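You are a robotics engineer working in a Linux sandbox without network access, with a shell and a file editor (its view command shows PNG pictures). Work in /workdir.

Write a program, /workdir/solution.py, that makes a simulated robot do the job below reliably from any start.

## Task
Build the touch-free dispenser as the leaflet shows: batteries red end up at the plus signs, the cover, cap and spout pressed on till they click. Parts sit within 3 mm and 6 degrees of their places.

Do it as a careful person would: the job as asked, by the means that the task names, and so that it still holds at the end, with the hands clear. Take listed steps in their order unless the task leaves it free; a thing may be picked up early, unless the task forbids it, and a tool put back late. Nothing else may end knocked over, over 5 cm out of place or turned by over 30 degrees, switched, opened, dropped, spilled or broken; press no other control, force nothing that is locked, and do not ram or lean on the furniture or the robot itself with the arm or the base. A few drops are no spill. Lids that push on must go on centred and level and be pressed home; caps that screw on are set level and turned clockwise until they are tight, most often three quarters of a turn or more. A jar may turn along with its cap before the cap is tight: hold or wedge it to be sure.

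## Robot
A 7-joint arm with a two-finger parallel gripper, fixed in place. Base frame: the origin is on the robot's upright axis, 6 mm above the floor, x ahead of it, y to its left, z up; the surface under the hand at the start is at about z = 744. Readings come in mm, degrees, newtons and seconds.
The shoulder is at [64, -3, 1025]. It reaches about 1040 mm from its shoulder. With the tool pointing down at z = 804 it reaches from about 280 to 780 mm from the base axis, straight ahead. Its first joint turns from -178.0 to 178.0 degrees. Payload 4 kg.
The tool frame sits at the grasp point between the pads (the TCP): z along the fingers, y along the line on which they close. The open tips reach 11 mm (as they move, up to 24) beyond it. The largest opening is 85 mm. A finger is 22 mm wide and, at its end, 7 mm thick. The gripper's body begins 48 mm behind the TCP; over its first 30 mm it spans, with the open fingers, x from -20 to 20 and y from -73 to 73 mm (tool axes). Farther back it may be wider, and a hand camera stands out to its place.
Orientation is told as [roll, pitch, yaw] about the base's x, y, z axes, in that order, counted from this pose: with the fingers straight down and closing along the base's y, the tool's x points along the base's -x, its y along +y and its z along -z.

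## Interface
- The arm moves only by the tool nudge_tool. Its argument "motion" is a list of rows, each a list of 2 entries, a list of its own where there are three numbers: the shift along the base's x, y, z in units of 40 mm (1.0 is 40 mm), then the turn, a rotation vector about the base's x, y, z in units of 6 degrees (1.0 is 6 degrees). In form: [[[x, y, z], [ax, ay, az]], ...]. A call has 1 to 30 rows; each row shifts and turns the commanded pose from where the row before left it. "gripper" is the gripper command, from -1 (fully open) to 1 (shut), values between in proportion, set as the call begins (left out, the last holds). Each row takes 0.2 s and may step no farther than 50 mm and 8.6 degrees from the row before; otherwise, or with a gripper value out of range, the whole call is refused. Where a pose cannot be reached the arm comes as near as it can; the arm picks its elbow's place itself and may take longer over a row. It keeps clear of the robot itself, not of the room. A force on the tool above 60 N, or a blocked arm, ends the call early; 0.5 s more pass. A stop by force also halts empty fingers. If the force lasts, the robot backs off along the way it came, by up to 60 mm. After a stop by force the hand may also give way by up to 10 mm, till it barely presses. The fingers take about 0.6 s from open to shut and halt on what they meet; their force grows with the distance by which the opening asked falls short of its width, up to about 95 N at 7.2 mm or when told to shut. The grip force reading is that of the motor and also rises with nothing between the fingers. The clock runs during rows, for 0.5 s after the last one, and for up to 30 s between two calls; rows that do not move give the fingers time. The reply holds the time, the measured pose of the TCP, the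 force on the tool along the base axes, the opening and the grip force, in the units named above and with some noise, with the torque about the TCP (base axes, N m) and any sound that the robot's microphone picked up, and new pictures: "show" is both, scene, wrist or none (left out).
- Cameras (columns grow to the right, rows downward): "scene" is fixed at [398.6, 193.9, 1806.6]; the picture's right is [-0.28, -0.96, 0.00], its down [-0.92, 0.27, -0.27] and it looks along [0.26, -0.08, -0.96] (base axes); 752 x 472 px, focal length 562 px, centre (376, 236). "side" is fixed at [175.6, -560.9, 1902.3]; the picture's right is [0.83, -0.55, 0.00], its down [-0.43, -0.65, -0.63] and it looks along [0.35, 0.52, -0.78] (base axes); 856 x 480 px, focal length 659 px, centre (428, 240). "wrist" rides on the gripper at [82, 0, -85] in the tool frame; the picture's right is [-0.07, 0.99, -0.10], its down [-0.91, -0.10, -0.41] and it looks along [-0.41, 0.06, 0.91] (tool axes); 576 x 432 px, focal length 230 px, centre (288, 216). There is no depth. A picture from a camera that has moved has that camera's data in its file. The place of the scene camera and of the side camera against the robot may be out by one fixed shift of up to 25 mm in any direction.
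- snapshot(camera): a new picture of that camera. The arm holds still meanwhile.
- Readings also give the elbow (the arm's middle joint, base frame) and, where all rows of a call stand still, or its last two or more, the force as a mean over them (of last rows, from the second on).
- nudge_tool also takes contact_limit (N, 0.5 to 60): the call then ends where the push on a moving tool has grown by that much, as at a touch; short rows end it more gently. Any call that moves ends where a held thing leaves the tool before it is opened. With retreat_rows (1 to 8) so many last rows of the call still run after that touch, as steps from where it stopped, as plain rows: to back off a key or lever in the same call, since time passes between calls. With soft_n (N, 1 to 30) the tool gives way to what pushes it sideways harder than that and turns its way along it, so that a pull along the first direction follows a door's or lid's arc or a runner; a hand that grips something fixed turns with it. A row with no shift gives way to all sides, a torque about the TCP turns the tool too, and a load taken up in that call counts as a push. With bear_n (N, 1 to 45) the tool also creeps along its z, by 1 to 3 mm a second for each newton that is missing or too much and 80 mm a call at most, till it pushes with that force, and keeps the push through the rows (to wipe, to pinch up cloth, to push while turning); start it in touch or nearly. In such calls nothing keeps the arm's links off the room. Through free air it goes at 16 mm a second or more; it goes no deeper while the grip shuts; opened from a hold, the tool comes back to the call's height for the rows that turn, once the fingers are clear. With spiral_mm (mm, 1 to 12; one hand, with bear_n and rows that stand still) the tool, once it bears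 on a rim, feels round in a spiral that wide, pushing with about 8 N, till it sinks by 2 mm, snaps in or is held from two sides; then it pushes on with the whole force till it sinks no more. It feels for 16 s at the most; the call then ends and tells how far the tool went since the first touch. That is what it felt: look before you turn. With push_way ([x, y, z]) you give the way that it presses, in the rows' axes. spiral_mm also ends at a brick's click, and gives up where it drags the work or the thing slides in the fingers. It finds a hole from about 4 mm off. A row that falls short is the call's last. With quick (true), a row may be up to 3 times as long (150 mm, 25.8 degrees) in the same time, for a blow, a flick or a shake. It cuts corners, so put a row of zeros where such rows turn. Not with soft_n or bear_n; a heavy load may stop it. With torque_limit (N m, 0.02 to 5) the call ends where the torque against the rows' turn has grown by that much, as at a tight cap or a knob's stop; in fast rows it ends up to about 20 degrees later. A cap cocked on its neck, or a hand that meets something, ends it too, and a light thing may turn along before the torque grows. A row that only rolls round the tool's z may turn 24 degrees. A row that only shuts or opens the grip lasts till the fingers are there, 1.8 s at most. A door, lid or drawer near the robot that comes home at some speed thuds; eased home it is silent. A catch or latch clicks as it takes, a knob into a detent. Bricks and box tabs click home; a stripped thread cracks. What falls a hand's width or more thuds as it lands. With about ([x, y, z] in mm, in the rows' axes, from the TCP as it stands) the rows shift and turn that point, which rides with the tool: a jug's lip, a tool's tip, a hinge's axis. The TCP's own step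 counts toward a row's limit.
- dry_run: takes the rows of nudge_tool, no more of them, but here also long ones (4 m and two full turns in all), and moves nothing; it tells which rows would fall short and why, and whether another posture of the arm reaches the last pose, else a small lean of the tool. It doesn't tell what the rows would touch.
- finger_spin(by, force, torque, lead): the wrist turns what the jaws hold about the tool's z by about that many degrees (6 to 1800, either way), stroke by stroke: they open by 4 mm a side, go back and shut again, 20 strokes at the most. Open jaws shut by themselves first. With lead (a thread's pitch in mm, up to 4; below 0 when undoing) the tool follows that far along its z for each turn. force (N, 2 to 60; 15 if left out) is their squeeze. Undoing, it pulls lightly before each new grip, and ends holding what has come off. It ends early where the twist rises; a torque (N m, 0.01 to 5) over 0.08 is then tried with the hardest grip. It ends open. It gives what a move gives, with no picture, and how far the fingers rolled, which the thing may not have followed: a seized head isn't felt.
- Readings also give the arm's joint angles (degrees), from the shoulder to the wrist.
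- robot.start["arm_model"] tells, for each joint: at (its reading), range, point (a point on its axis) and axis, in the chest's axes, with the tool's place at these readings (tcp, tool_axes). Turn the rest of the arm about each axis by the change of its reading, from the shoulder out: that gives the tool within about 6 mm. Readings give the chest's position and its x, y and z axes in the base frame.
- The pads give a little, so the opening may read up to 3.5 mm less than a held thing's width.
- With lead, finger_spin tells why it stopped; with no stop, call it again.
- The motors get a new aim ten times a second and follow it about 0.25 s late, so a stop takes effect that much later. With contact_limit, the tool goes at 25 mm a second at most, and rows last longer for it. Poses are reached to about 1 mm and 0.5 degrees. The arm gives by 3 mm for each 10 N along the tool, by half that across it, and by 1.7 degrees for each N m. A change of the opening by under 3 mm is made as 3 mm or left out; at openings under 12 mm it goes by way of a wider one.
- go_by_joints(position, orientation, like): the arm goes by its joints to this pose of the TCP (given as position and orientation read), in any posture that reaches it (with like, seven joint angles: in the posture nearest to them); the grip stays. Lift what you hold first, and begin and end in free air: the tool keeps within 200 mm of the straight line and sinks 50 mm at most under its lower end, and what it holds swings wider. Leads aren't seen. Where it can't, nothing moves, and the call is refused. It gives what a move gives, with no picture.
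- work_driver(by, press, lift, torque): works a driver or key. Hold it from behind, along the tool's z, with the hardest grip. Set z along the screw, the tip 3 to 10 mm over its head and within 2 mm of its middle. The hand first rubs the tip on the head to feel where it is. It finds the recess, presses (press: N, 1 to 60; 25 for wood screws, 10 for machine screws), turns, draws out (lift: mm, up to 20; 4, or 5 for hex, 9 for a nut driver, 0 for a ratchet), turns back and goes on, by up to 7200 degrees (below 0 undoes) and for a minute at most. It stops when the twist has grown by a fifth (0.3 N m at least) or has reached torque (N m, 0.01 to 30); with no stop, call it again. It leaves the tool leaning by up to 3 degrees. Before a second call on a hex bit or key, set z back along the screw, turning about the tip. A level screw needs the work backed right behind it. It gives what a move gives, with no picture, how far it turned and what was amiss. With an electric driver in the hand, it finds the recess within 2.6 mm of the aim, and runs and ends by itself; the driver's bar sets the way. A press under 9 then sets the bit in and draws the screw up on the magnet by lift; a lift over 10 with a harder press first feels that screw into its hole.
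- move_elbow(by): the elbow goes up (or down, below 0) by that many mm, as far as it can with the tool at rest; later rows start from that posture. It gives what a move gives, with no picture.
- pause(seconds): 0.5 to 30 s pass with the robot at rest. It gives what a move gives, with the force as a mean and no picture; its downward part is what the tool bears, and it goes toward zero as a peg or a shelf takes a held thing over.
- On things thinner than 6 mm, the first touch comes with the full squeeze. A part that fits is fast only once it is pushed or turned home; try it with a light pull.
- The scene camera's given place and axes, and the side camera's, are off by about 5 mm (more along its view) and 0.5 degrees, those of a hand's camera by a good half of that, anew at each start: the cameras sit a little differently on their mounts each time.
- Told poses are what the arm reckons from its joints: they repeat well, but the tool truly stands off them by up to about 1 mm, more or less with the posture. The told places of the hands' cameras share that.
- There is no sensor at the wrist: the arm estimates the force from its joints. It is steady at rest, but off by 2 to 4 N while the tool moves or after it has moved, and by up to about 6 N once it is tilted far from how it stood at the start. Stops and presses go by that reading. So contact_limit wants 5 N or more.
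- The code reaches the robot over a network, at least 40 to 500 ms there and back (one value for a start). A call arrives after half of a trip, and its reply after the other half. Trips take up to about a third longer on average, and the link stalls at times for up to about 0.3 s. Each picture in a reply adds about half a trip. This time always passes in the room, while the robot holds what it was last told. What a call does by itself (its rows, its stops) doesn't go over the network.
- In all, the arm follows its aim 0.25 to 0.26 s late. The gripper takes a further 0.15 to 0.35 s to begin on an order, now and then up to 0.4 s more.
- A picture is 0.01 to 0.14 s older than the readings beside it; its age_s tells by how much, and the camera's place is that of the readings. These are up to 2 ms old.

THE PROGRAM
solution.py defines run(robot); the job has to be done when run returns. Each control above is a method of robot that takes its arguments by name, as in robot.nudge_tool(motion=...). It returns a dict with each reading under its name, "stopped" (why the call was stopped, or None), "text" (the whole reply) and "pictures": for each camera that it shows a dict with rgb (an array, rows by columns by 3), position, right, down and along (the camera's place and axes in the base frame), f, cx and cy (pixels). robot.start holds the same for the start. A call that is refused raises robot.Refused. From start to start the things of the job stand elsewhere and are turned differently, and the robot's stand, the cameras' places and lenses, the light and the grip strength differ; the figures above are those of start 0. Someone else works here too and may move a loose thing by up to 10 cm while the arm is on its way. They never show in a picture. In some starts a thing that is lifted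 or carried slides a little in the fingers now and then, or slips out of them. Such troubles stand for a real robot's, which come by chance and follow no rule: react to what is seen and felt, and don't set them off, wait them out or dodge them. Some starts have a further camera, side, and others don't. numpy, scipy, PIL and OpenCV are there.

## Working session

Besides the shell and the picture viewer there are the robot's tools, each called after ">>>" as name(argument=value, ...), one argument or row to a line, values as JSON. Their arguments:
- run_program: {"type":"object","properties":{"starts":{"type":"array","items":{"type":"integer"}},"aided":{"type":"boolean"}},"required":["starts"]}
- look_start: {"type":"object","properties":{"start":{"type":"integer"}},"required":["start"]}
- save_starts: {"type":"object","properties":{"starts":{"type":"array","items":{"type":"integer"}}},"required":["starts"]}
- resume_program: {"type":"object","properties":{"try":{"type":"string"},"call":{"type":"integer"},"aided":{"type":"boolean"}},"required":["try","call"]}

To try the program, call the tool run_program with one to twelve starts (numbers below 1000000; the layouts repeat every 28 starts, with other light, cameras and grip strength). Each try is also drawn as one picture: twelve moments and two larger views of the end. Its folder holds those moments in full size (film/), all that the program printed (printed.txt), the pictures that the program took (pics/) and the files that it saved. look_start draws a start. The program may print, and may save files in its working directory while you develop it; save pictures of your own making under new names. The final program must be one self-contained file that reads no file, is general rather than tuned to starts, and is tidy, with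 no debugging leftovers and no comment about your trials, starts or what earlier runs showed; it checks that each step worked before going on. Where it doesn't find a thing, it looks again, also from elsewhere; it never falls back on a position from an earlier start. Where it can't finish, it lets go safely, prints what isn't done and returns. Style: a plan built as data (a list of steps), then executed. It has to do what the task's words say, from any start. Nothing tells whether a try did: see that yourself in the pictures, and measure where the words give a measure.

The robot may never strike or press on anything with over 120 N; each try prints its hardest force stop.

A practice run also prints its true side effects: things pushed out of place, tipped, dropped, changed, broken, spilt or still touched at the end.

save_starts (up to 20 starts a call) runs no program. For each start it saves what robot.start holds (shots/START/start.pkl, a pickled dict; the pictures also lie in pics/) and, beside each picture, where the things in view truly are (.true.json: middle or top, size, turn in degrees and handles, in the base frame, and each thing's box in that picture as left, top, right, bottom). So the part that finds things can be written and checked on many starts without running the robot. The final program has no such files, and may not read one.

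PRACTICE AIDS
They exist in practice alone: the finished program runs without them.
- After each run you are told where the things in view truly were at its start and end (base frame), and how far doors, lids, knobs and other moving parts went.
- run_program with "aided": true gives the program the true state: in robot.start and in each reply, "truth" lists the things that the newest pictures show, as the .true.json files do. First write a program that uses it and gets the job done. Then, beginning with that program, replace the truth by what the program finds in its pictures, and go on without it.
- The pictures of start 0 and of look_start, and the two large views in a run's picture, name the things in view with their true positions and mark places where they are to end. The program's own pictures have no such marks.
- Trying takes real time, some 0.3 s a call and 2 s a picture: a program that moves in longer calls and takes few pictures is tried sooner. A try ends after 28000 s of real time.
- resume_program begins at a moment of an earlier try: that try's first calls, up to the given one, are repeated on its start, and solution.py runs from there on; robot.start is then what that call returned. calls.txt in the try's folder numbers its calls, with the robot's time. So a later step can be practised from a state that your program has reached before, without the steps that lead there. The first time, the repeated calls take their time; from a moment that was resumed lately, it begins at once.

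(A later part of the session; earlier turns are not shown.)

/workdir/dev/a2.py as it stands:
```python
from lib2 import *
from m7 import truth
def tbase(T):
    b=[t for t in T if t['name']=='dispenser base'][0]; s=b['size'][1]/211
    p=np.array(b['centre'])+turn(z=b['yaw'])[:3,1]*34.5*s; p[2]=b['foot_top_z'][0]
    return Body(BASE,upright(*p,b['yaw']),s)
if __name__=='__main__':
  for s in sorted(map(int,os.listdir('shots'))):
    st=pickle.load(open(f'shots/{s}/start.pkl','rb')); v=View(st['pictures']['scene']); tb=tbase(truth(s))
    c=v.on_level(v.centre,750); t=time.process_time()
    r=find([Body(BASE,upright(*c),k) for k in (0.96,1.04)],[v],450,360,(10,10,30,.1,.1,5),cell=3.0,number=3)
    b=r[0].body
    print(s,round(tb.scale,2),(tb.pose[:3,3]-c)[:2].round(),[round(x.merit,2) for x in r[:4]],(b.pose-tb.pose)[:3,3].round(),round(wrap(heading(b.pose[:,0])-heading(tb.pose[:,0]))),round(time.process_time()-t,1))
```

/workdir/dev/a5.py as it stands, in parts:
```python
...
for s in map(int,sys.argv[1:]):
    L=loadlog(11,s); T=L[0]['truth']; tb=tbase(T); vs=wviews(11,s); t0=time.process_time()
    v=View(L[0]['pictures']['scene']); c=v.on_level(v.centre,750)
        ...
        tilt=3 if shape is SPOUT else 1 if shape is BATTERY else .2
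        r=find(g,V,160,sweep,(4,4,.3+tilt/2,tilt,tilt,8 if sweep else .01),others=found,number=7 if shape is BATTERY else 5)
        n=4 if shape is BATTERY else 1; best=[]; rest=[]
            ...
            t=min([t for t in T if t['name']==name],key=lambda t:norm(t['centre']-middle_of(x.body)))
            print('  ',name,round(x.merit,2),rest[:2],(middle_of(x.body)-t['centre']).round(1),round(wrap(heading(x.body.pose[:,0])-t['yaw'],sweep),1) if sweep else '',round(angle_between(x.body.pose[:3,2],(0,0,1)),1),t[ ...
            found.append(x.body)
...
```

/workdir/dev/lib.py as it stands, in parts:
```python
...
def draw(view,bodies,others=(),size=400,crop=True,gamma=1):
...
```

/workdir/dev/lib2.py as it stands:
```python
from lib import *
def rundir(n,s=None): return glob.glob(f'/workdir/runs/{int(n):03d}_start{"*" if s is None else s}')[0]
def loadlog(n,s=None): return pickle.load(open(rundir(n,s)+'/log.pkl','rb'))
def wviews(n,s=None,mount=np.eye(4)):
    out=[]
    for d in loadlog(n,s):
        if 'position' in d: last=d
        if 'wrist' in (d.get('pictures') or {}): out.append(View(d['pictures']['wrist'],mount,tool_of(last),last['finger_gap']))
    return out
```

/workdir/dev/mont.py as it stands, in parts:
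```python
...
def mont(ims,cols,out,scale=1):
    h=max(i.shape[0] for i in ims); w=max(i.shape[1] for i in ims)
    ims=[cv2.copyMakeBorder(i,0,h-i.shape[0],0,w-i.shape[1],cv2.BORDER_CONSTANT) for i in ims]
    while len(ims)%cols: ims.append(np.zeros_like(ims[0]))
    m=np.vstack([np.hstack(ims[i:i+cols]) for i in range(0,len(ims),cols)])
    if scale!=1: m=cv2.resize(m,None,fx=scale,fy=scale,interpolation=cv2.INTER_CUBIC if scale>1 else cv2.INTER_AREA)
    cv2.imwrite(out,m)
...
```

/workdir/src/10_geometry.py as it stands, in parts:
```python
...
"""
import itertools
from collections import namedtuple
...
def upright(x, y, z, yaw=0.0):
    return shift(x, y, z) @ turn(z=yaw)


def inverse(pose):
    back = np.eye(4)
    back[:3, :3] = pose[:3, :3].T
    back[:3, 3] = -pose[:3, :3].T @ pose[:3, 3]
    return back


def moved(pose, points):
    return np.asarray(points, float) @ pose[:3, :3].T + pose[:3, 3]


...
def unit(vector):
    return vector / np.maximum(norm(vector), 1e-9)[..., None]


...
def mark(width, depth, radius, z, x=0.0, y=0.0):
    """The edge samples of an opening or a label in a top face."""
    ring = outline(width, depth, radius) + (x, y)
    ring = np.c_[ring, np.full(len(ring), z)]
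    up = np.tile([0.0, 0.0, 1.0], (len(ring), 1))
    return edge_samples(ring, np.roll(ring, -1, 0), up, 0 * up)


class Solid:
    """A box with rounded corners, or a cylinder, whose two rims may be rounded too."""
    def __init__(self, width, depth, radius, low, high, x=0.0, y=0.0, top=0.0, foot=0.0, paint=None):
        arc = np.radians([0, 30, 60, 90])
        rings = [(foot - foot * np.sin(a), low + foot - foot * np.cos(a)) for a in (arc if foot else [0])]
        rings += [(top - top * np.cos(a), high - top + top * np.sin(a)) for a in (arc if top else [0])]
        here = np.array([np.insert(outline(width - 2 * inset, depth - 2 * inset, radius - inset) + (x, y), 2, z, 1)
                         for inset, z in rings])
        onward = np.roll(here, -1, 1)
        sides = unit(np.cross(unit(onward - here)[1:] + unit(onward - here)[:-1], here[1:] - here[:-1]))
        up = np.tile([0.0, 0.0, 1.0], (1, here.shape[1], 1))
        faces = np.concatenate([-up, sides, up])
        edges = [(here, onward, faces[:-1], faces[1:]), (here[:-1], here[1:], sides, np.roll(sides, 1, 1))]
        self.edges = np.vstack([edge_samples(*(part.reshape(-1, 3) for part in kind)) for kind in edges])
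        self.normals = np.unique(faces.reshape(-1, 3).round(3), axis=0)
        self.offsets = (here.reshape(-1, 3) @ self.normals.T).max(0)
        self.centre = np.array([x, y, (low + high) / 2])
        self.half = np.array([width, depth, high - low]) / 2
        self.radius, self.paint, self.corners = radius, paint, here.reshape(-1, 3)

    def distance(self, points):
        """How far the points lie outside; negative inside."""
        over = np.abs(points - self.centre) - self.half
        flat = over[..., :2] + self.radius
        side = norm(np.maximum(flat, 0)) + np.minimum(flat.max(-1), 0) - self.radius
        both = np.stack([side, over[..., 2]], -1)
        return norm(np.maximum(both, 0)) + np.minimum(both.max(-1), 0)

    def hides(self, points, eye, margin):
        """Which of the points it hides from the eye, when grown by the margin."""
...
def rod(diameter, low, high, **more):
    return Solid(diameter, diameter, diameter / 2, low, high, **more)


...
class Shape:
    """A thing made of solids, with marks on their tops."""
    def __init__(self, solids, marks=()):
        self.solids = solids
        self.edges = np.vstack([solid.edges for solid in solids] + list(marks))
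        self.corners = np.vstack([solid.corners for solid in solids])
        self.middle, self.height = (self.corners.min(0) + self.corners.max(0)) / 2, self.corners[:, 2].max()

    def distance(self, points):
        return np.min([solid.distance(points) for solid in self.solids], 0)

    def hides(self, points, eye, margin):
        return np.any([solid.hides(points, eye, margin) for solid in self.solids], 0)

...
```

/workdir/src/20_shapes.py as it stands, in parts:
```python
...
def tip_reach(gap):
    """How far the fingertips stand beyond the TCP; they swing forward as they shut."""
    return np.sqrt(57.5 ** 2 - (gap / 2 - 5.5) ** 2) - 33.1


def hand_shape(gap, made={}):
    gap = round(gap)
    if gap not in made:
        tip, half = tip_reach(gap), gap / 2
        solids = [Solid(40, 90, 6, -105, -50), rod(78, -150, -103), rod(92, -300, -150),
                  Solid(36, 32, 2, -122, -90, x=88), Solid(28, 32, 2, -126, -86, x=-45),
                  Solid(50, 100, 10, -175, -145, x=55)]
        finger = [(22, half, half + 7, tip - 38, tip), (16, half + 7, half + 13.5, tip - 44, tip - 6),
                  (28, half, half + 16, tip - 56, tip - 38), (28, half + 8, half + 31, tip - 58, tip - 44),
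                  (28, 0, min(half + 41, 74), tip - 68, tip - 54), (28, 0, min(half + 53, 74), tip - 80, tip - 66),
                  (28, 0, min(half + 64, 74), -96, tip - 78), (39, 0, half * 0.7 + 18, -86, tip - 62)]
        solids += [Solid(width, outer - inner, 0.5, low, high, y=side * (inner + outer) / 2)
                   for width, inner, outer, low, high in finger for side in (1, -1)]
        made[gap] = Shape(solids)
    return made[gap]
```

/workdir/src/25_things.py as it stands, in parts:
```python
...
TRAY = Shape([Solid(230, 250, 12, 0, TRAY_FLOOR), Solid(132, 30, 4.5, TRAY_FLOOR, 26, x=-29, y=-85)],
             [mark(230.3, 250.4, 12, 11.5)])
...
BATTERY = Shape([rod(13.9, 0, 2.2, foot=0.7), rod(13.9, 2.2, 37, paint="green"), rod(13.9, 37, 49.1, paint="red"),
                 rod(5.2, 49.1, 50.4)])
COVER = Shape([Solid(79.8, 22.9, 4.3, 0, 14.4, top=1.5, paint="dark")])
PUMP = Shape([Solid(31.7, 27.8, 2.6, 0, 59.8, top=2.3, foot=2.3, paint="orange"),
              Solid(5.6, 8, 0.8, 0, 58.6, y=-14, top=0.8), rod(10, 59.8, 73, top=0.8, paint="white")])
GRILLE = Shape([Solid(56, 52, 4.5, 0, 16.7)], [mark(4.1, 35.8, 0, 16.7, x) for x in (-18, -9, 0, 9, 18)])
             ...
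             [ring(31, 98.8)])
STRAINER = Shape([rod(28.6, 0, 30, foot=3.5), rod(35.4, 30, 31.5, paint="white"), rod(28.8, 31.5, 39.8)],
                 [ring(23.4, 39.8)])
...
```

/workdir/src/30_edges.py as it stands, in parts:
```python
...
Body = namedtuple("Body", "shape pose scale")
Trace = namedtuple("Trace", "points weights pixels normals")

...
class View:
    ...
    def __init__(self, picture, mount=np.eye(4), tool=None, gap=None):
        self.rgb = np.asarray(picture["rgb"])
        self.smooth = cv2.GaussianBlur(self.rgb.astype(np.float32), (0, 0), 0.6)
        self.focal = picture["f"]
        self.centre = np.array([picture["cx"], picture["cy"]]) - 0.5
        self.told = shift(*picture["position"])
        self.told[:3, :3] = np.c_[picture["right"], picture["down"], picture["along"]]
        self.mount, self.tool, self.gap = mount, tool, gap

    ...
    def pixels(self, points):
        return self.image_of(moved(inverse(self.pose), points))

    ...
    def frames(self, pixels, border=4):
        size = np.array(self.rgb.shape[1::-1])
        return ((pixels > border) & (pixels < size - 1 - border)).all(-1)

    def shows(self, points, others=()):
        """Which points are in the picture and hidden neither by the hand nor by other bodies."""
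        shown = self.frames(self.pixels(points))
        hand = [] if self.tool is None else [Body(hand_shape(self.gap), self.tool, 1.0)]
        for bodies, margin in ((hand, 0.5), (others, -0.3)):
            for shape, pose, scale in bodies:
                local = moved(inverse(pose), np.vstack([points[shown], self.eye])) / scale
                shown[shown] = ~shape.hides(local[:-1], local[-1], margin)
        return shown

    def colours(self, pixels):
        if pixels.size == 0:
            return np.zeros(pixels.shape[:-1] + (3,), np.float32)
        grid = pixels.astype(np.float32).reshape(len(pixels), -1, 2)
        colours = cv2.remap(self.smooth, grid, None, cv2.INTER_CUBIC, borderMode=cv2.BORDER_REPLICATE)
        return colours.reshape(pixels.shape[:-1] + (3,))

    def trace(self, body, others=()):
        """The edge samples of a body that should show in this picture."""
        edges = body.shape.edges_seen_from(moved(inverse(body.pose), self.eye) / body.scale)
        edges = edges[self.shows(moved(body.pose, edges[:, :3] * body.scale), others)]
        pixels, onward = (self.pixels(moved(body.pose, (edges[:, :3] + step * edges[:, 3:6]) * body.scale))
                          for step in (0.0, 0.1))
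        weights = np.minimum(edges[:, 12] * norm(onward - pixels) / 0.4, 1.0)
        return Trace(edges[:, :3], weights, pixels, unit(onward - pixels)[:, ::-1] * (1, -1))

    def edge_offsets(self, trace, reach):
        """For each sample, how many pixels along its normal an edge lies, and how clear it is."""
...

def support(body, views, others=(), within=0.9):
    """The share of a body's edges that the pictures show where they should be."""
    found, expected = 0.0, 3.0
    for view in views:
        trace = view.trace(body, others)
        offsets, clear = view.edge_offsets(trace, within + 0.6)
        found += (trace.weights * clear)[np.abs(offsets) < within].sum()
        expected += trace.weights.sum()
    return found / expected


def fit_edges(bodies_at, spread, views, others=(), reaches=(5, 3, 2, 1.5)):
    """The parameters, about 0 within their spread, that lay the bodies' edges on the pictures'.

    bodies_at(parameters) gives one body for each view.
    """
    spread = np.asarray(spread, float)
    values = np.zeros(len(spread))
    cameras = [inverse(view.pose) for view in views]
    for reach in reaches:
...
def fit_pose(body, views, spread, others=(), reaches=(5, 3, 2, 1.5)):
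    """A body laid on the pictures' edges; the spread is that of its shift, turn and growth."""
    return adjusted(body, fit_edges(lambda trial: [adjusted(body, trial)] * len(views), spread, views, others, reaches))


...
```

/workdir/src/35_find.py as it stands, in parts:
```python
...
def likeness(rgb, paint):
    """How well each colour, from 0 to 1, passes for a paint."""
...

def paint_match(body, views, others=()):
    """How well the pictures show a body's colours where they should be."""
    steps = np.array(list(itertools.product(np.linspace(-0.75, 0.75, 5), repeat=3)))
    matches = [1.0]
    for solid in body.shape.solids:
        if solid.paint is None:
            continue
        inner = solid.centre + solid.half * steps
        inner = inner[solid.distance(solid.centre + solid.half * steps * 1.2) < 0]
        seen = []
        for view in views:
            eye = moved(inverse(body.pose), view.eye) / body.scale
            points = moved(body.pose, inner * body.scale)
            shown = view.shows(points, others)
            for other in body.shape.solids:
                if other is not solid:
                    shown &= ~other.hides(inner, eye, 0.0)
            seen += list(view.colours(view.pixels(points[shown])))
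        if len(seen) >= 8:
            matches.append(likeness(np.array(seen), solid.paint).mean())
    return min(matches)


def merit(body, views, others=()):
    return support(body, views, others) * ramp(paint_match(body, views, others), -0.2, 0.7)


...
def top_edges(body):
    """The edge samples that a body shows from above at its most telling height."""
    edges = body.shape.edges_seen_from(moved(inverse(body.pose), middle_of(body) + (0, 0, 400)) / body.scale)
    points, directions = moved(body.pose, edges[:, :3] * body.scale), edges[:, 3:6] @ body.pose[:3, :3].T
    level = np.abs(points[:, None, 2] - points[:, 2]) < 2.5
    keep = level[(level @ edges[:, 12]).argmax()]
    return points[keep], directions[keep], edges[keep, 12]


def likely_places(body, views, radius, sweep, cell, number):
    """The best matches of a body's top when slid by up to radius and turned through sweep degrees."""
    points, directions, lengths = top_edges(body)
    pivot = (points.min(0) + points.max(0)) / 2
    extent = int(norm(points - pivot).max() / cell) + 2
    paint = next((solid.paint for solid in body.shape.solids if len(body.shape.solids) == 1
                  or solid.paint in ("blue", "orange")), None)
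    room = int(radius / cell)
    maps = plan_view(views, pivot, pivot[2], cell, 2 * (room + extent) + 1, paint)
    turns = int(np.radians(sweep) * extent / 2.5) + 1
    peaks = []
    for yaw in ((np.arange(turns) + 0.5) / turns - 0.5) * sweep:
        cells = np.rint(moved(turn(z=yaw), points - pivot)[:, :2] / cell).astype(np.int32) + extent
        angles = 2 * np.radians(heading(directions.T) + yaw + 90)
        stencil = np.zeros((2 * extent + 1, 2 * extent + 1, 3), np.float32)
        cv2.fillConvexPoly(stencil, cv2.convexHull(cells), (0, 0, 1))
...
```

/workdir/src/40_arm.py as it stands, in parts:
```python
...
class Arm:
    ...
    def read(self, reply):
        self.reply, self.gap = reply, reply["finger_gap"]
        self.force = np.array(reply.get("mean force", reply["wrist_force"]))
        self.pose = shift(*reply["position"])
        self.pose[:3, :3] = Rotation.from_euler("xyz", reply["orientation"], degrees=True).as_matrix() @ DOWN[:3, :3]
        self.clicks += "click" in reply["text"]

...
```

View /workdir/v/a7.png

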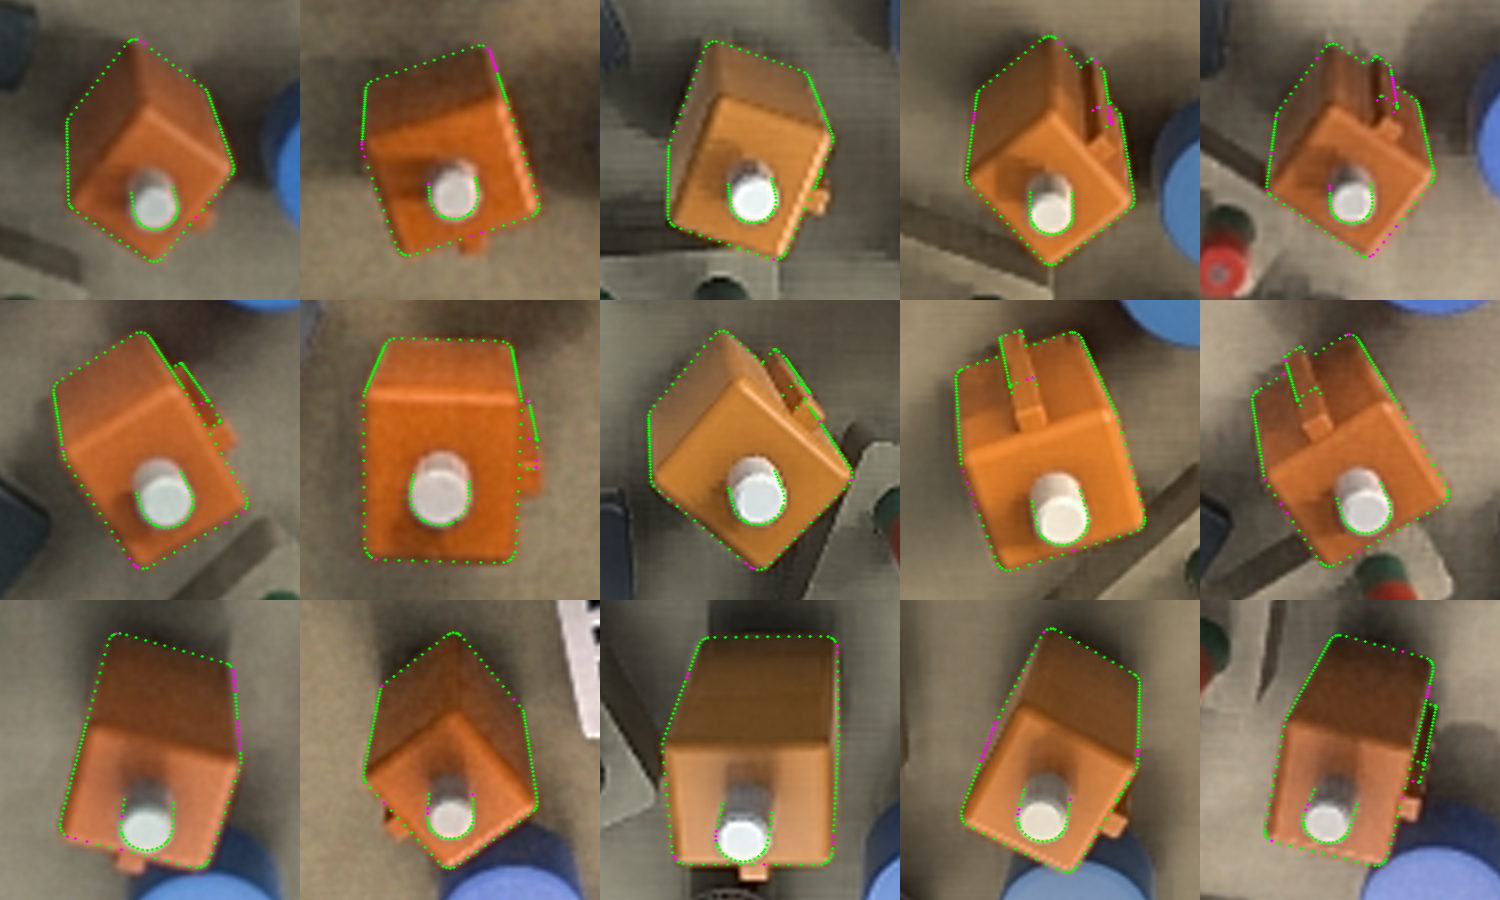

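```bash
cd /workdir && python - <<'E'
p='src/10_geometry.py'; s=open(p).read()
s=s.replace('''        self.edges = np.vstack([solid.edges for solid in solids] + list(marks))
''','''        features = [solid.edges for solid in solids] + list(marks)
        self.edges = np.vstack([np.insert(edges, 13, number, 1) for number, edges in enumerate(features)])
''')
open(p,'w').write(s)
p='src/30_edges.py'; s=open(p).read()
s=s.replace('"points weights pixels normals"','"points features weights pixels normals"')
s=s.replace('return Trace(edges[:, :3], weights,','return Trace(edges[:, :3], edges[:, 13].astype(int), weights,')
a=s.index('def support'); b=s.index('def fit_edges')
s=s[:a]+'''def support(body, views, others=(), within=0.9):
    """The share of a body's edges that show where they should; small features count nearly as much as large."""
    found, expected = np.zeros((2, int(body.shape.edges[-1, 13]) + 1))
    for view in views:
        trace = view.trace(body, others)
        offsets, clear = view.edge_offsets(trace, within + 0.6)
        np.add.at(found, trace.features, trace.weights * clear * (np.abs(offsets) < within))
        np.add.at(expected, trace.features, trace.weights)
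    return (found / (expected + 15)).sum() / max((expected / (expected + 15)).sum(), 0.3)


'''+s[b:]
s=s.replace("[Body(hand_shape(self.gap), self.tool, 1.0)]","[Body(gripper_shape(self.gap), self.tool, 1.0)]")
open(p,'w').write(s)
p='src/20_shapes.py'; s=open(p).read()
a=s.index('def hand_shape')
s=s[:a]+'''@functools.cache
def gripper_shape(gap):
    """The gripper in the tool's frame, at a whole number of mm."""
    tip, half = tip_reach(gap), gap / 2
    finger = [(22, half, half + 7, tip - 38, tip), (16, half + 7, half + 13.5, tip - 44, tip - 6),
              (28, half, half + 16, tip - 56, tip - 38), (28, half + 8, half + 31, tip - 58, tip - 44),
              (28, 0, min(half + 41, 74), tip - 68, tip - 54), (28, 0, min(half + 53, 74), tip - 80, tip - 66),
              (28, 0, min(half + 64, 74), -96, tip - 78), (39, 0, half * 0.7 + 18, -86, tip - 62)]
    return Shape([Solid(width, outer - inner, 0.5, low, high, y=side * (inner + outer) / 2)
                  for width, inner, outer, low, high in finger for side in (1, -1)] + [Solid(40, 90, 6, -105, -50)])


WRIST = Shape([rod(78, -150, -103), rod(92, -300, -150), Solid(36, 32, 2, -122, -90, x=88),
               Solid(28, 32, 2, -126, -86, x=-45), Solid(50, 100, 10, -175, -145, x=55)])
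'''
open(p,'w').write(s)
p='src/30_edges.py'; s=open(p).read()
s=s.replace("gripper_shape(self.gap)","gripper_shape(round(self.gap))")
open(p,'w').write(s)
p='src/10_geometry.py'; s=open(p).read()
s=s.replace("import itertools","import functools\nimport itertools")
open(p,'w').write(s)
p='dev/a5.py'; s=open(p).read()
s=s.replace("T=L[0]['truth']","T=L[-1]['truth']+L[0]['truth']").replace("others=found,","others=found+[tr],")
s=s.replace("            print('  ',name,","            if name[:4] in ('pump',) or shape is BATTERY or x.merit<.7: print('  ',name,round(support(x.body,V,found+[tr]),2),round(paint_match(x.body,V,found+[tr]),2),")
open(p,'w').write(s)
E
(python dev/a5.py 1 2 3 4 > v/o1.txt & python dev/a5.py 5 8 12 14 > v/o2.txt; wait); cat v/o1.txt v/o2.txt | sed 's/np.float64//g;s/np.float32//g;s/[()]//g'
```

```text
1 base 0.99 0.93 [-0.07  0.38 -0.81] 1.0067 mount [1.36 2.36 0.59] [-0.04 -0.21  0.42] 6.5
 tray [0.66, 0.49]
   pump cartridge 0.89 0.98 0.89 [0.71, 0.57] [-0.3  0.6 -0.5] 0.3 0.0 0 1.2
   battery 0.87 0.9 0.87 [0.46, 0.41] [0.1 1.5 0.4]  179.7 180 0.8
   battery 0.8 1.0 0.8 [0.46, 0.41] [ 167.2 -111.6   -0.2]  0.0 0 0.8
   battery 0.87 0.31 0.49 [0.46, 0.41] [0.8 1.9 0.4]  179.0 180 0.8
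   battery 0.92 0.26 0.47 [0.46, 0.41] [-0.9  1.3 -0. ]  0.2 0 0.9
2 base 0.96 0.93 [ 0.55 -0.57  0.94] 1.0046 mount [0.03 0.69 3.9 ] [-0.22 -0.04  0.18] 6.3
 tray [0.74, 0.54]
   pump cartridge 0.88 0.98 0.88 [0.78, 0.55] [ 1.4 -0.8  0.9] -0.7 0.0 0 1.2
   battery 0.93 0.76 0.93 [0.32, 0.23] [ 0.4 -0.5  0.6]  179.9 180 0.8
   battery 0.85 0.74 0.85 [0.32, 0.23] [ 0.5 -0.1  0.9]  179.9 180 0.9
   battery 0.89 0.51 0.7 [0.32, 0.23] [ 0.5 -0.7  0.5]  0.2 0 0.9
   battery 0.46 1.0 0.46 [0.32, 0.23] [ 29.  -45.    0.8]  179.7 0 0.9
3 base 1.0 0.95 [-0.78  0.06  0.43] 1.0027 mount [ 2.12  0.65 -0.33] [ 0.19  0.17 -0.49] 6.3
 tray [0.72, 0.55]
   pump cartridge 0.96 0.97 0.96 [0.76, 0.52] [-0.3  0.4  0. ] -0.2 0.0 0 1.1
   battery 0.88 1.0 0.88 [0.29, 0.25] [ 28.8 -61.8   0.3]  0.2 0 0.8
   battery 0.91 0.57 0.78 [0.29, 0.25] [-0.7 -0.1  0.5]  179.8 180 0.9
   battery 0.48 1.0 0.48 [0.29, 0.25] [-42.3 -27.5   0.4]  179.4 0 0.9
   battery 0.94 0.08 0.29 [0.29, 0.25] [-0.9  0.4  0.1]  0.1 0 0.9
4 base 0.99 0.97 [-0.12 -0.05 -0.56] 1.0068 mount [-0.54  3.39 -4.88] [ 0.07 -0.1  -0.09] 6.3
 tray [0.76, 0.54]
   pump cartridge 0.92 0.91 0.92 [0.7, 0.54] [-0.5  0.3 -0. ] -0.0 0.1 0 1.1
   battery 0.82 0.83 0.82 [0.27, 0.25] [0.  0.1 0.4]  179.9 180 0.8
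   battery 0.78 0.88 0.78 [0.27, 0.25] [-0.4 -0.1  0.5]  179.8 180 0.8
   battery 0.96 0.22 0.45 [0.27, 0.25] [0.3 0.2 0.2]  0.1 0 0.9
   battery 0.45 1.0 0.45 [0.27, 0.25] [ -6.5 -57.2  -0.1]  179.3 0 0.9
5 base 0.92 0.89 [-0.27 -0.23 -0.45] 1.0072 mount [-2.86  0.87 -6.06] [ 0.1  -0.05 -0.22] 6.4
 tray [0.73, 0.54]
   pump cartridge 0.87 0.99 0.87 [0.78, 0.53] [-0.6 -0.6 -0.1] 0.3 0.0 0 1.1
   battery 0.94 0.75 0.94 [0.3, 0.26] [-1.1 -0.2 -0.1]  179.9 180 0.8
   battery 0.9 0.87 0.9 [0.3, 0.26] [-0.4 -0.5  0. ]  180.0 180 0.8
   battery 0.95 0.14 0.36 [0.3, 0.26] [-0.6 -0.   0. ]  0.1 0 0.9
   battery 0.33 1.0 0.33 [0.3, 0.26] [-17.  -32.1  -0.2]  179.7 0 0.9
8 base 0.97 0.92 [0.26 0.15 0.2 ] 0.9985 mount [ 1.71  2.62 -0.27] [ 0.12  0.35 -0.15] 6.5
 tray [0.73, 0.53]
   pump cartridge 0.88 0.99 0.88 [0.73, 0.52] [-0.2  0.3 -0.8] -0.5 0.0 0 1.2
   battery 0.88 0.88 0.88 [0.26, 0.25] [ 0.5  0.  -0.6]  180.0 180 0.8
   battery 0.97 0.23 0.46 [0.26, 0.25] [ 0.6  0.5 -1.2]  0.1 0 0.8
   battery 0.36 1.0 0.36 [0.26, 0.25] [ 126.2 -123.3   -0.2]  180.0 180 0.8
   battery 0.94 0.06 0.27 [0.26, 0.25] [-0.3 -0.1 -1. ]  0.1 0 0.8
12 base 0.97 0.93 [ 0.14 -0.18 -0.88] 1.0016 mount [ 0.92 -0.49 -0.93] [ 0.25 -0.22  0.09] 6.5
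 tray [0.7, 0.48]
   pump cartridge 0.88 0.99 0.88 [0.82, 0.5] [ 0.6 -0.2 -0.9] -0.1 0.1 0 1.2
   battery 1.0 1.0 1.0 [0.8, 0.47] [200.9 -44.8  -0.8]  0.1 0 0.8
   battery 1.0 1.0 1.0 [0.8, 0.47] [62.3  2.6 -0.8]  0.1 0 0.8
   battery 0.93 0.69 0.92 [0.8, 0.47] [ 0.6 -0.7 -0.1]  179.9 180 0.9
   battery 0.88 0.78 0.88 [0.8, 0.47] [ 0.4 -0.  -0.1]  179.7 180 0.9
14 base 0.98 0.98 [ 0.08 -0.29 -0.82] 1.0038 mount [0.34 1.98 0.65] [ 0.16 -0.19  0.18] 6.6
 tray [0.75, 0.57]
   pump cartridge 0.91 0.97 0.91 [0.8, 0.6] [ 0.1 -0.9 -0.4] -0.6 0.1 0 1.2
   battery 0.88 0.84 0.88 [0.34, 0.27] [-0.4 -0.7 -0.1]  179.4 180 0.8
   battery 0.89 0.64 0.84 [0.34, 0.27] [-0.7 -0.6  0. ]  179.9 180 0.9
   battery 0.96 0.24 0.47 [0.34, 0.27] [ 0.1 -1.1 -1.1]  0.1 0 0.9
   battery 0.45 1.0 0.45 [0.34, 0.27] [189.9 -75.2  -1.3]  180.0 0 0.9
```

```bash
cd /workdir && python - <<'E'
p='src/35_find.py'; s=open(p).read()
a=s.index('def paint_match'); b=s.index('def merit')
s=s[:a]+'''def paint_match(body, views, others=()):
    """How well the pictures show a body's colours where they should be."""
    steps = np.array(list(itertools.product(np.linspace(-0.7, 0.7, 5), repeat=3)))
    matches = []
    for solid in (solid for solid in body.shape.solids if solid.paint):
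        inner = (solid.centre + solid.half * steps)[solid.distance(solid.centre + solid.half * steps * 1.3) < 0]
        points, seen = moved(body.pose, inner * body.scale), []
        for view in views:
            eye = moved(inverse(body.pose), view.eye) / body.scale
            shown = view.shows(points, others, margin=1.0)
            for other in (other for other in body.shape.solids if other is not solid):
                shown &= ~other.hides(inner, eye, 1.0)
                if other.paint == solid.paint:
                    shown &= ~other.hides(inner, 2 * solid.centre - eye, 1.0)
            seen += list(view.colours(view.pixels(points[shown])))
        matches.append(likeness(np.array(seen), solid.paint).mean() if len(seen) >= 6 else None)
    return min((match for match in matches if match is not None), default=0.2 if matches else 1.0)


'''+s[b:]
s=s.replace('''    return points[keep], directions[keep], edges[keep, 12]
''','''    paints = [body.shape.solids[int(number)].paint for number in edges[keep, 13] if number < len(body.shape.solids)]
    return points[keep], directions[keep], edges[keep, 12], max(paints, key=paints.count, default=None)
''')
s=s.replace('"""The edge samples that a body shows from above at its most telling height."""','"""The edge samples that a body shows from above at its most telling height, and its paint there."""')
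s=s.replace("points, directions, lengths = top_edges(body)","points, directions, lengths, paint = top_edges(body)")
a=s.index('    paint = next((solid.paint'); b=s.index('    room = int(radius')
s=s[:a]+s[b:]
open(p,'w').write(s)
p='src/30_edges.py'; s=open(p).read()
s=s.replace(".sum(), 0.3)",".sum(), 0.8)")
a=s.index('    def shows'); b=s.index('    def colours')
s=s[:a]+'''    def shows(self, points, others=(), margin=-0.3):
        """Which points are in the picture and hidden neither by the gripper nor by other bodies."""
        shown = self.frames(self.pixels(points))
        gripper = [] if self.tool is None else [Body(gripper_shape(round(self.gap)), self.tool, 1.0)]
        for bodies, growth in ((gripper, margin + 0.8), (others, margin)):
            for shape, pose, scale in bodies:
                local = moved(inverse(pose), np.vstack([points[shown], self.eye])) / scale
                shown[shown] = ~shape.hides(local[:-1], local[-1], growth)
        return shown

'''+s[b:]
open(p,'w').write(s)
p='src/25_things.py'; s=open(p).read()
s=s.replace('Solid(5.6, 8, 0.8, 0, 58.6, y=-14, top=0.8), rod(10,','Solid(5.6, 4.6, 0.3, 0, 58.6, y=-15.6, paint="orange"), rod(9.8,').replace("Solid(31.7, 27.8, 2.6","Solid(31.7, 27.6, 2.6")
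open(p,'w').write(s)
E
sed -i 's/number=7 if/number=10 if/' dev/a5.py
(python dev/a5.py 1 2 3 4 > v/o1.txt & python dev/a5.py 5 8 12 14 > v/o2.txt; wait); cat v/o1.txt v/o2.txt | grep -v 'base\|tray' | sed 's/np.float64//g;s/np.float32//g;s/[()]//g'
```

```text
   pump cartridge 0.9 0.98 0.9 [0.7, 0.5] [-0.3  0.5 -0.5] 0.2 0.0 0 1.3
   tank strainer 0.87 0.2 0.39 [] [-1.2  1.2  0.4]  0.0 0 0.1
   battery 0.87 0.97 0.87 [0.3, 0.24] [0.1 1.5 0.4]  179.7 180 0.8
   battery 0.87 0.97 0.87 [0.3, 0.24] [0.8 1.9 0.4]  179.0 180 0.8
   battery 0.91 0.53 0.73 [0.3, 0.24] [-0.4  0.6  0.1]  0.1 0 0.9
   battery 0.9 0.49 0.69 [0.3, 0.24] [-0.9  1.3 -0. ]  0.2 0 0.9
   pump cartridge 0.91 0.98 0.91 [0.55, 0.47] [ 1.4 -0.9  0.9] -0.9 0.0 0 1.1
   tank strainer 0.91 0.2 0.4 [] [ 0.7 -0.6  0.5]  0.0 0 0.1
   battery 0.93 0.85 0.93 [0.39, 0.23] [ 0.4 -0.5  0.6]  179.9 180 0.9
   battery 0.89 0.67 0.86 [0.39, 0.23] [ 0.5 -0.7  0.5]  0.2 0 0.9
   battery 0.85 0.88 0.85 [0.39, 0.23] [ 0.5 -0.1  0.9]  179.9 180 0.9
   battery 0.96 0.25 0.48 [0.39, 0.23] [ 0.3 -0.5  0.5]  0.2 0 1.0
   pump cartridge 0.95 0.98 0.95 [0.75, 0.58] [-0.3  0.3  0. ] -0.0 0.0 0 1.1
   tank strainer 0.91 0.2 0.4 [] [-0.8 -0.1  0.2]  0.1 0 0.1
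   battery 0.91 0.69 0.9 [0.29, 0.24] [-0.7 -0.1  0.5]  179.8 180 1.1
   battery 0.87 0.9 0.87 [0.29, 0.24] [-0.9  1.   0.5]  179.8 180 1.1
   battery 0.94 0.18 0.4 [0.29, 0.24] [-0.9  0.4  0.1]  0.1 0 1.2
   battery 0.72 0.2 0.32 [0.29, 0.24] [ 28.5 -62.4   0.3]  179.8 0 1.2
   pump cartridge 0.91 0.92 0.91 [0.53, 0.46] [-0.5  0.3 -0. ] 0.0 0.1 0 1.1
   tank strainer 0.9 0.2 0.4 [0.19] [-0.2  0.3 -0. ]  0.0 0 0.2
   battery 0.96 0.97 0.96 [0.27, 0.21] [0.3 0.2 0.2]  0.1 0 0.8
   battery 0.96 0.93 0.96 [0.27, 0.21] [-0.3  0.4  0.3]  0.1 0 0.8
   battery 0.82 0.94 0.82 [0.27, 0.21] [0.  0.1 0.4]  179.9 180 0.8
   battery 0.78 0.99 0.78 [0.27, 0.21] [-0.4 -0.1  0.5]  179.8 180 0.9
   pump cartridge 0.89 0.99 0.89 [0.53, 0.43] [-0.6 -0.6 -0.1] 0.2 0.0 0 1.1
   tank strainer 0.83 0.2 0.37 [] [-0.9 -0.7 -0.1]  0.0 0 0.1
   battery 0.95 1.0 0.95 [0.27, 0.23] [-0.6 -0.   0. ]  0.1 0 0.9
   battery 0.94 0.9 0.94 [0.27, 0.23] [-1.1 -0.2 -0.1]  179.9 180 0.9
   battery 0.9 0.97 0.9 [0.27, 0.23] [-0.4 -0.5  0. ]  180.0 180 0.9
   battery 0.93 0.26 0.48 [0.27, 0.23] [-1.1  0.2  0. ]  0.0 0 1.0
   pump cartridge 0.9 1.0 0.9 [0.72, 0.55] [-0.2  0.2 -0.7] -0.1 0.0 0 1.3
   tank strainer 0.95 0.2 0.42 [0.16] [-0.3 -0.1 -0.2]  0.1 0 0.2
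   battery 0.88 0.96 0.88 [0.25, 0.24] [ 0.6  0.6 -0.6]  179.7 180 0.9
   battery 0.88 0.96 0.88 [0.25, 0.24] [ 0.5  0.  -0.6]  180.0 180 0.9
   battery 0.97 0.58 0.83 [0.25, 0.24] [ 0.6  0.5 -1.2]  0.1 0 0.9
   battery 0.94 0.19 0.4 [0.25, 0.24] [-0.3 -0.1 -1. ]  0.1 0 1.0
   pump cartridge 0.89 0.99 0.89 [0.75, 0.46] [ 0.6 -0.2 -0.9] -0.1 0.1 0 1.3
   tank strainer 0.92 0.2 0.41 [] [ 0.3  0.3 -0.4]  0.0 0 0.1
   battery 0.93 0.81 0.93 [0.31, 0.26] [ 0.6 -0.7 -0.1]  179.9 180 0.9
   battery 0.88 0.84 0.88 [0.31, 0.26] [ 0.4 -0.  -0.1]  179.7 180 0.9
   battery 0.92 0.47 0.68 [0.31, 0.26] [-0.2 -0.3 -0.7]  0.2 0 0.9
   battery 0.91 0.22 0.43 [0.31, 0.26] [ 0.2 -0.  -0.7]  0.2 0 1.0
   pump cartridge 0.92 0.98 0.92 [0.59, 0.58] [ 0.1 -0.9 -0.4] -0.5 0.0 0 1.3
   tank strainer 0.93 0.2 0.41 [0.22] [-0.3 -1.6 -0.7]  0.0 0 0.2
   battery 0.96 1.0 0.96 [0.3, 0.29] [ 0.1 -1.1 -1.1]  0.1 0 0.9
   battery 0.89 0.83 0.89 [0.3, 0.29] [-0.7 -0.6  0. ]  179.9 180 1.0
   battery 0.88 0.91 0.88 [0.3, 0.29] [-0.4 -0.7 -0.1]  179.4 180 1.0
   battery 0.4 0.62 0.37 [0.3, 0.29] [-36.2 -52.6  -1.4]  0.2 0 1.0
```

```bash
cd /workdir && cat > dev/a8.py <<'E'
from lib2 import *
ims=[]
for s in (3,14,12):
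    m,b,k,tr,f=pickle.load(open(f'v/fit{s}.pkl','rb')); vs=wviews(11,s,m); L=loadlog(11,s)
    for t in L[-1]['truth']:
        if t['name']=='battery' and t['tilt']==0:
            O=[Body(TRAY,tr,k)]
            B=fit_pose(Body(BATTERY,upright(*t['centre'][:2],tr[2,3]+4*k),k),vs[7:10],(2,2,.5,.1,.1,.1),O)
            print(s,t['centre'],B.pose[:3,3],support(B,vs[7:10],O),[paint_match(B,[v],O) for v in vs[7:10]])
            ims+=[draw(v,[B],O,size=280) for v in vs[7:10]]
    print([p[:3,3] for p in f[7:]])
n=len(ims)//3
ims=[ims[3*j+i] for i in range(3) for j in range(n)]
mont(ims,n,'v/a8.png')
E
python dev/a8.py | sed 's/np.float64//g;s/[()]//g'
```

```text
3 [405.0, -477.0, 784.0] [ 404.15 -476.67  760.16] 0.9238917400684886 [np.float321.0, np.float321.0, np.float321.0]
3 [381.0, -498.0, 784.0] [ 379.82 -498.22  760.25] 0.9431600709622813 [np.float320.9966987, np.float321.0, np.float321.0]
[array[ 428.25, -455.08,  808.58], array[ 466.02, -415.97,  808.55], array[ 404.14, -476.54,  760.03], array[ 409.59, -560.44,  808.33]]
14 [571.0, 378.0, 785.0] [571.08 376.92 757.43] 0.9645263864680926 [np.float321.0, np.float321.0, np.float321.0]
14 [571.0, 343.0, 785.0] [570.77 341.31 757.49] 0.9711745186956172 [np.float321.0, np.float321.0, np.float321.0]
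[array[570.99, 376.9 , 757.57], array[571.25, 412.44, 810.41], array[545.41, 449.08, 810.23], array[534.88, 290.26, 757.27]]
12 [519.0, 348.0, 789.0] [518.87 347.56 761.53] 0.9262425709483787 [np.float320.99985373, np.float320.7520704, np.float320.99638927]
12 [524.0, 312.0, 789.0] [524.21 311.9  761.45] 0.9196588381716688 [np.float320.9965921, np.float321.0, np.float320.99940026]
[array[513.55, 383.27, 815.74], array[508.21, 418.97, 815.68], array[518.72, 347.74, 761.54], array[524.19, 312.08, 761.48]]
```

View /workdir/v/a8.png

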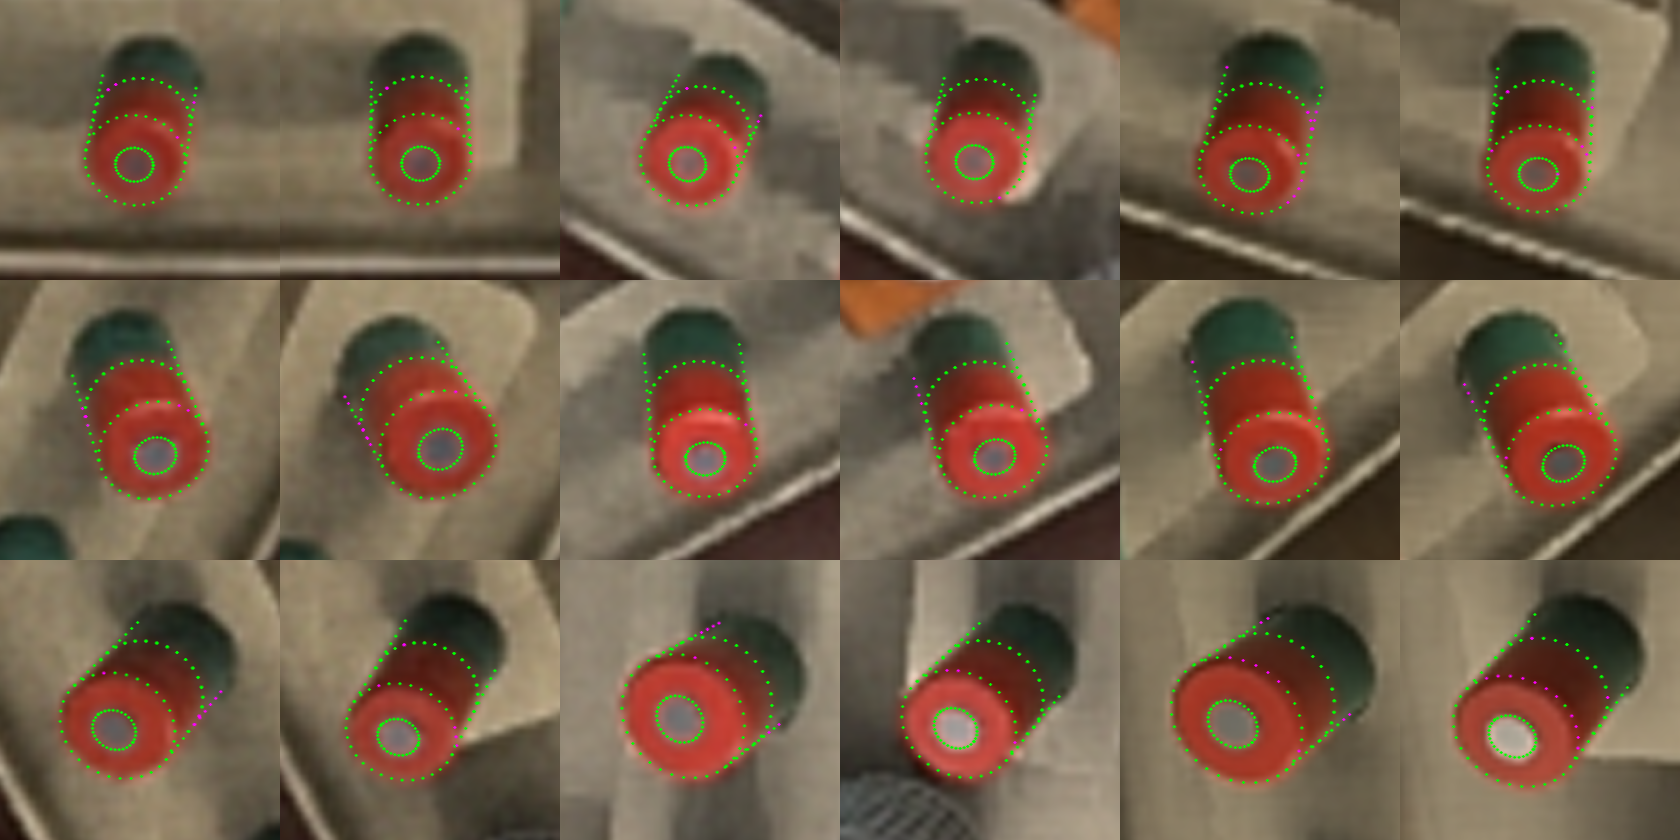

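```bash
cd /workdir && python - <<'E'
p='src/35_find.py'; s=open(p).read()
a=s.index('def paint_match'); b=s.index('def merit')
s=s[:a]+'''def paint_match(body, views, others=()):
    """How well the pictures show a body's colours where they should be."""
    matches = []
    for solid in (solid for solid in body.shape.solids if solid.paint):
        seen = []
        for view in views:
            eye = moved(inverse(body.pose), view.eye) / body.scale
            skin = solid.skin[solid.skin_normals @ unit(eye - solid.centre) > 0.25]
            for other in (other for other in body.shape.solids if other is not solid):
                skin = skin[~other.hides(skin, eye, 0.8)]
                if other.paint == solid.paint:
                    skin = skin[~other.hides(skin, 2 * solid.centre - eye, 0.8)]
            points = moved(body.pose, skin * body.scale)
            seen += list(view.colours(view.pixels(points[view.shows(points, others, margin=0.8)])))
        matches.append((likeness(np.array(seen), solid.paint).sum() + 3) / (len(seen) + 3) if len(seen) > 3 else None)
    return min((match for match in matches if match is not None), default=0.2 if matches else 1.0)


'''+s[b:]
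open(p,'w').write(s)
p='src/10_geometry.py'; s=open(p).read()
s=s.replace('''        self.radius, self.paint, self.corners = radius, paint, here.reshape(-1, 3)
''','''        self.radius, self.paint, self.corners = radius, paint, here.reshape(-1, 3)
        rim = mark(width, depth, radius, 0)[::2]
        walls = [rim[:, :3] + self.half * (0, 0, level) for level in np.linspace(-0.8, 0.8, 7)]
        ends = [rim[:, :3] * size + self.half * (0, 0, side) for side in (1, -1) for size in (0.35, 0.7)]
        self.skin = self.centre + np.vstack(walls + ends)
        self.skin_normals = np.vstack([np.cross(rim[:, 3:6], (0, 0, 1))] * len(walls)
                                      + [np.sign(end * (0, 0, 1)) for end in ends])
''')
open(p,'w').write(s)
p='src/25_things.py'; s=open(p).read()
open(p,'w').write(s)
E
sed -i 's/rod(35.4, 30, 31.5, paint="white"), rod(28.8, 31.5, 39.8)/rod(35.4, 30, 31.5), rod(28.8, 31.5, 39.8)/' src/25_things.py
(python dev/a5.py 1 2 3 4 > v/o1.txt & python dev/a5.py 5 8 12 14 > v/o2.txt; wait); cat v/o1.txt v/o2.txt | grep -v 'base\|tray' | sed 's/np.float64//g;s/np.float32//g;s/[()]//g' | awk '{$NF="";print}'
```

```text
pump cartridge 0.9 0.89 0.9 [0.54, 0.5] [-0.3 0.5 -0.5] 0.2 0.0 0 
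battery 0.87 0.85 0.87 [0.36, 0.32] [0.1 1.5 0.4] 179.7 180 
battery 0.87 0.72 0.87 [0.36, 0.32] [0.8 1.9 0.4] 179.0 180 
battery 0.91 0.34 0.55 [0.36, 0.32] [-0.4 0.6 0.1] 0.1 0 
battery 0.9 0.28 0.48 [0.36, 0.32] [-0.9 1.3 -0. ] 0.2 0 
pump cartridge 0.91 0.93 0.91 [0.55, 0.45] [ 1.4 -0.9 0.9] -0.9 0.0 0 
battery 0.93 0.6 0.83 [0.37, 0.32] [ 0.4 -0.5 0.6] 179.9 180 
battery 0.85 0.6 0.75 [0.37, 0.32] [ 0.5 -0.1 0.9] 179.9 180 
battery 0.89 0.41 0.6 [0.37, 0.32] [ 0.5 -0.7 0.5] 0.2 0 
battery 0.96 0.2 0.43 [0.37, 0.32] [ 0.3 -0.5 0.5] 0.2 0 
pump cartridge 0.95 0.83 0.95 [0.75, 0.58] [-0.3 0.3 0. ] -0.0 0.0 0 
battery 0.91 0.48 0.69 [0.32, 0.31] [-0.7 -0.1 0.5] 179.8 180 
battery 0.87 0.41 0.6 [0.32, 0.31] [-0.9 1. 0.5] 179.8 180 
battery 0.94 0.16 0.37 [0.32, 0.31] [-0.9 0.4 0.1] 0.1 0 
battery 0.72 0.2 0.32 [0.32, 0.31] [ 28.5 -62.4 0.3] 179.8 0 
pump cartridge 0.91 0.79 0.91 [0.56, 0.53] [-0.5 0.3 -0. ] 0.0 0.1 0 
battery 0.82 0.83 0.82 [0.43, 0.32] [0. 0.1 0.4] 179.9 180 
battery 0.78 0.86 0.78 [0.43, 0.32] [-0.4 -0.1 0.5] 179.8 180 
battery 0.96 0.34 0.58 [0.43, 0.32] [0.3 0.2 0.2] 0.1 0 
battery 0.96 0.19 0.42 [0.43, 0.32] [-0.3 0.4 0.3] 0.1 0 
pump cartridge 0.89 0.96 0.89 [0.53, 0.37] [-0.6 -0.6 -0.1] 0.2 0.0 0 
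battery 0.94 0.76 0.94 [0.39, 0.31] [-1.1 -0.2 -0.1] 179.9 180 
battery 0.9 0.8 0.9 [0.39, 0.31] [-0.4 -0.5 0. ] 180.0 180 
battery 0.95 0.25 0.48 [0.39, 0.31] [-0.6 -0. 0. ] 0.1 0 
battery 0.93 0.21 0.42 [0.39, 0.31] [-1.1 0.2 0. ] 0.0 0 
pump cartridge 0.9 0.94 0.9 [0.51, 0.47] [-0.2 0.2 -0.7] -0.1 0.0 0 
battery 0.88 0.81 0.88 [0.4, 0.27] [ 0.5 0. -0.6] 180.0 180 
battery 0.89 0.8 0.65 [0.4, 0.27] [ 0.6 0.6 -0.6] 179.7 180 
battery 0.97 0.4 0.64 [0.4, 0.27] [ 0.6 0.5 -1.2] 0.1 0 
battery 0.94 0.18 0.4 [0.4, 0.27] [-0.3 -0.1 -1. ] 0.1 0 
pump cartridge 0.89 0.89 0.89 [0.78, 0.46] [ 0.6 -0.2 -0.9] -0.1 0.1 0 
battery 0.88 0.55 0.73 [0.34, 0.32] [ 0.4 -0. -0.1] 179.7 180 
battery 0.93 0.48 0.7 [0.34, 0.32] [ 0.6 -0.7 -0.1] 179.9 180 
battery 0.92 0.29 0.5 [0.34, 0.32] [-0.2 -0.3 -0.7] 0.2 0 
battery 0.59 0.33 0.35 [0.34, 0.32] [202.9 87. -0.8] 180.0 180 
pump cartridge 0.92 0.86 0.92 [0.58, 0.58] [ 0.1 -0.9 -0.4] -0.5 0.0 0 
battery 0.89 0.61 0.8 [0.33, 0.28] [-0.7 -0.6 0. ] 179.9 180 
battery 0.88 0.72 0.78 [0.33, 0.28] [-0.4 -0.7 -0.1] 179.4 180 
battery 0.96 0.2 0.43 [0.33, 0.28] [ 0.1 -1.1 -1.1] 0.1 0 
battery 0.97 0.13 0.36 [0.33, 0.28] [-0.2 -1.7 -1. ] 0.1 0 
```

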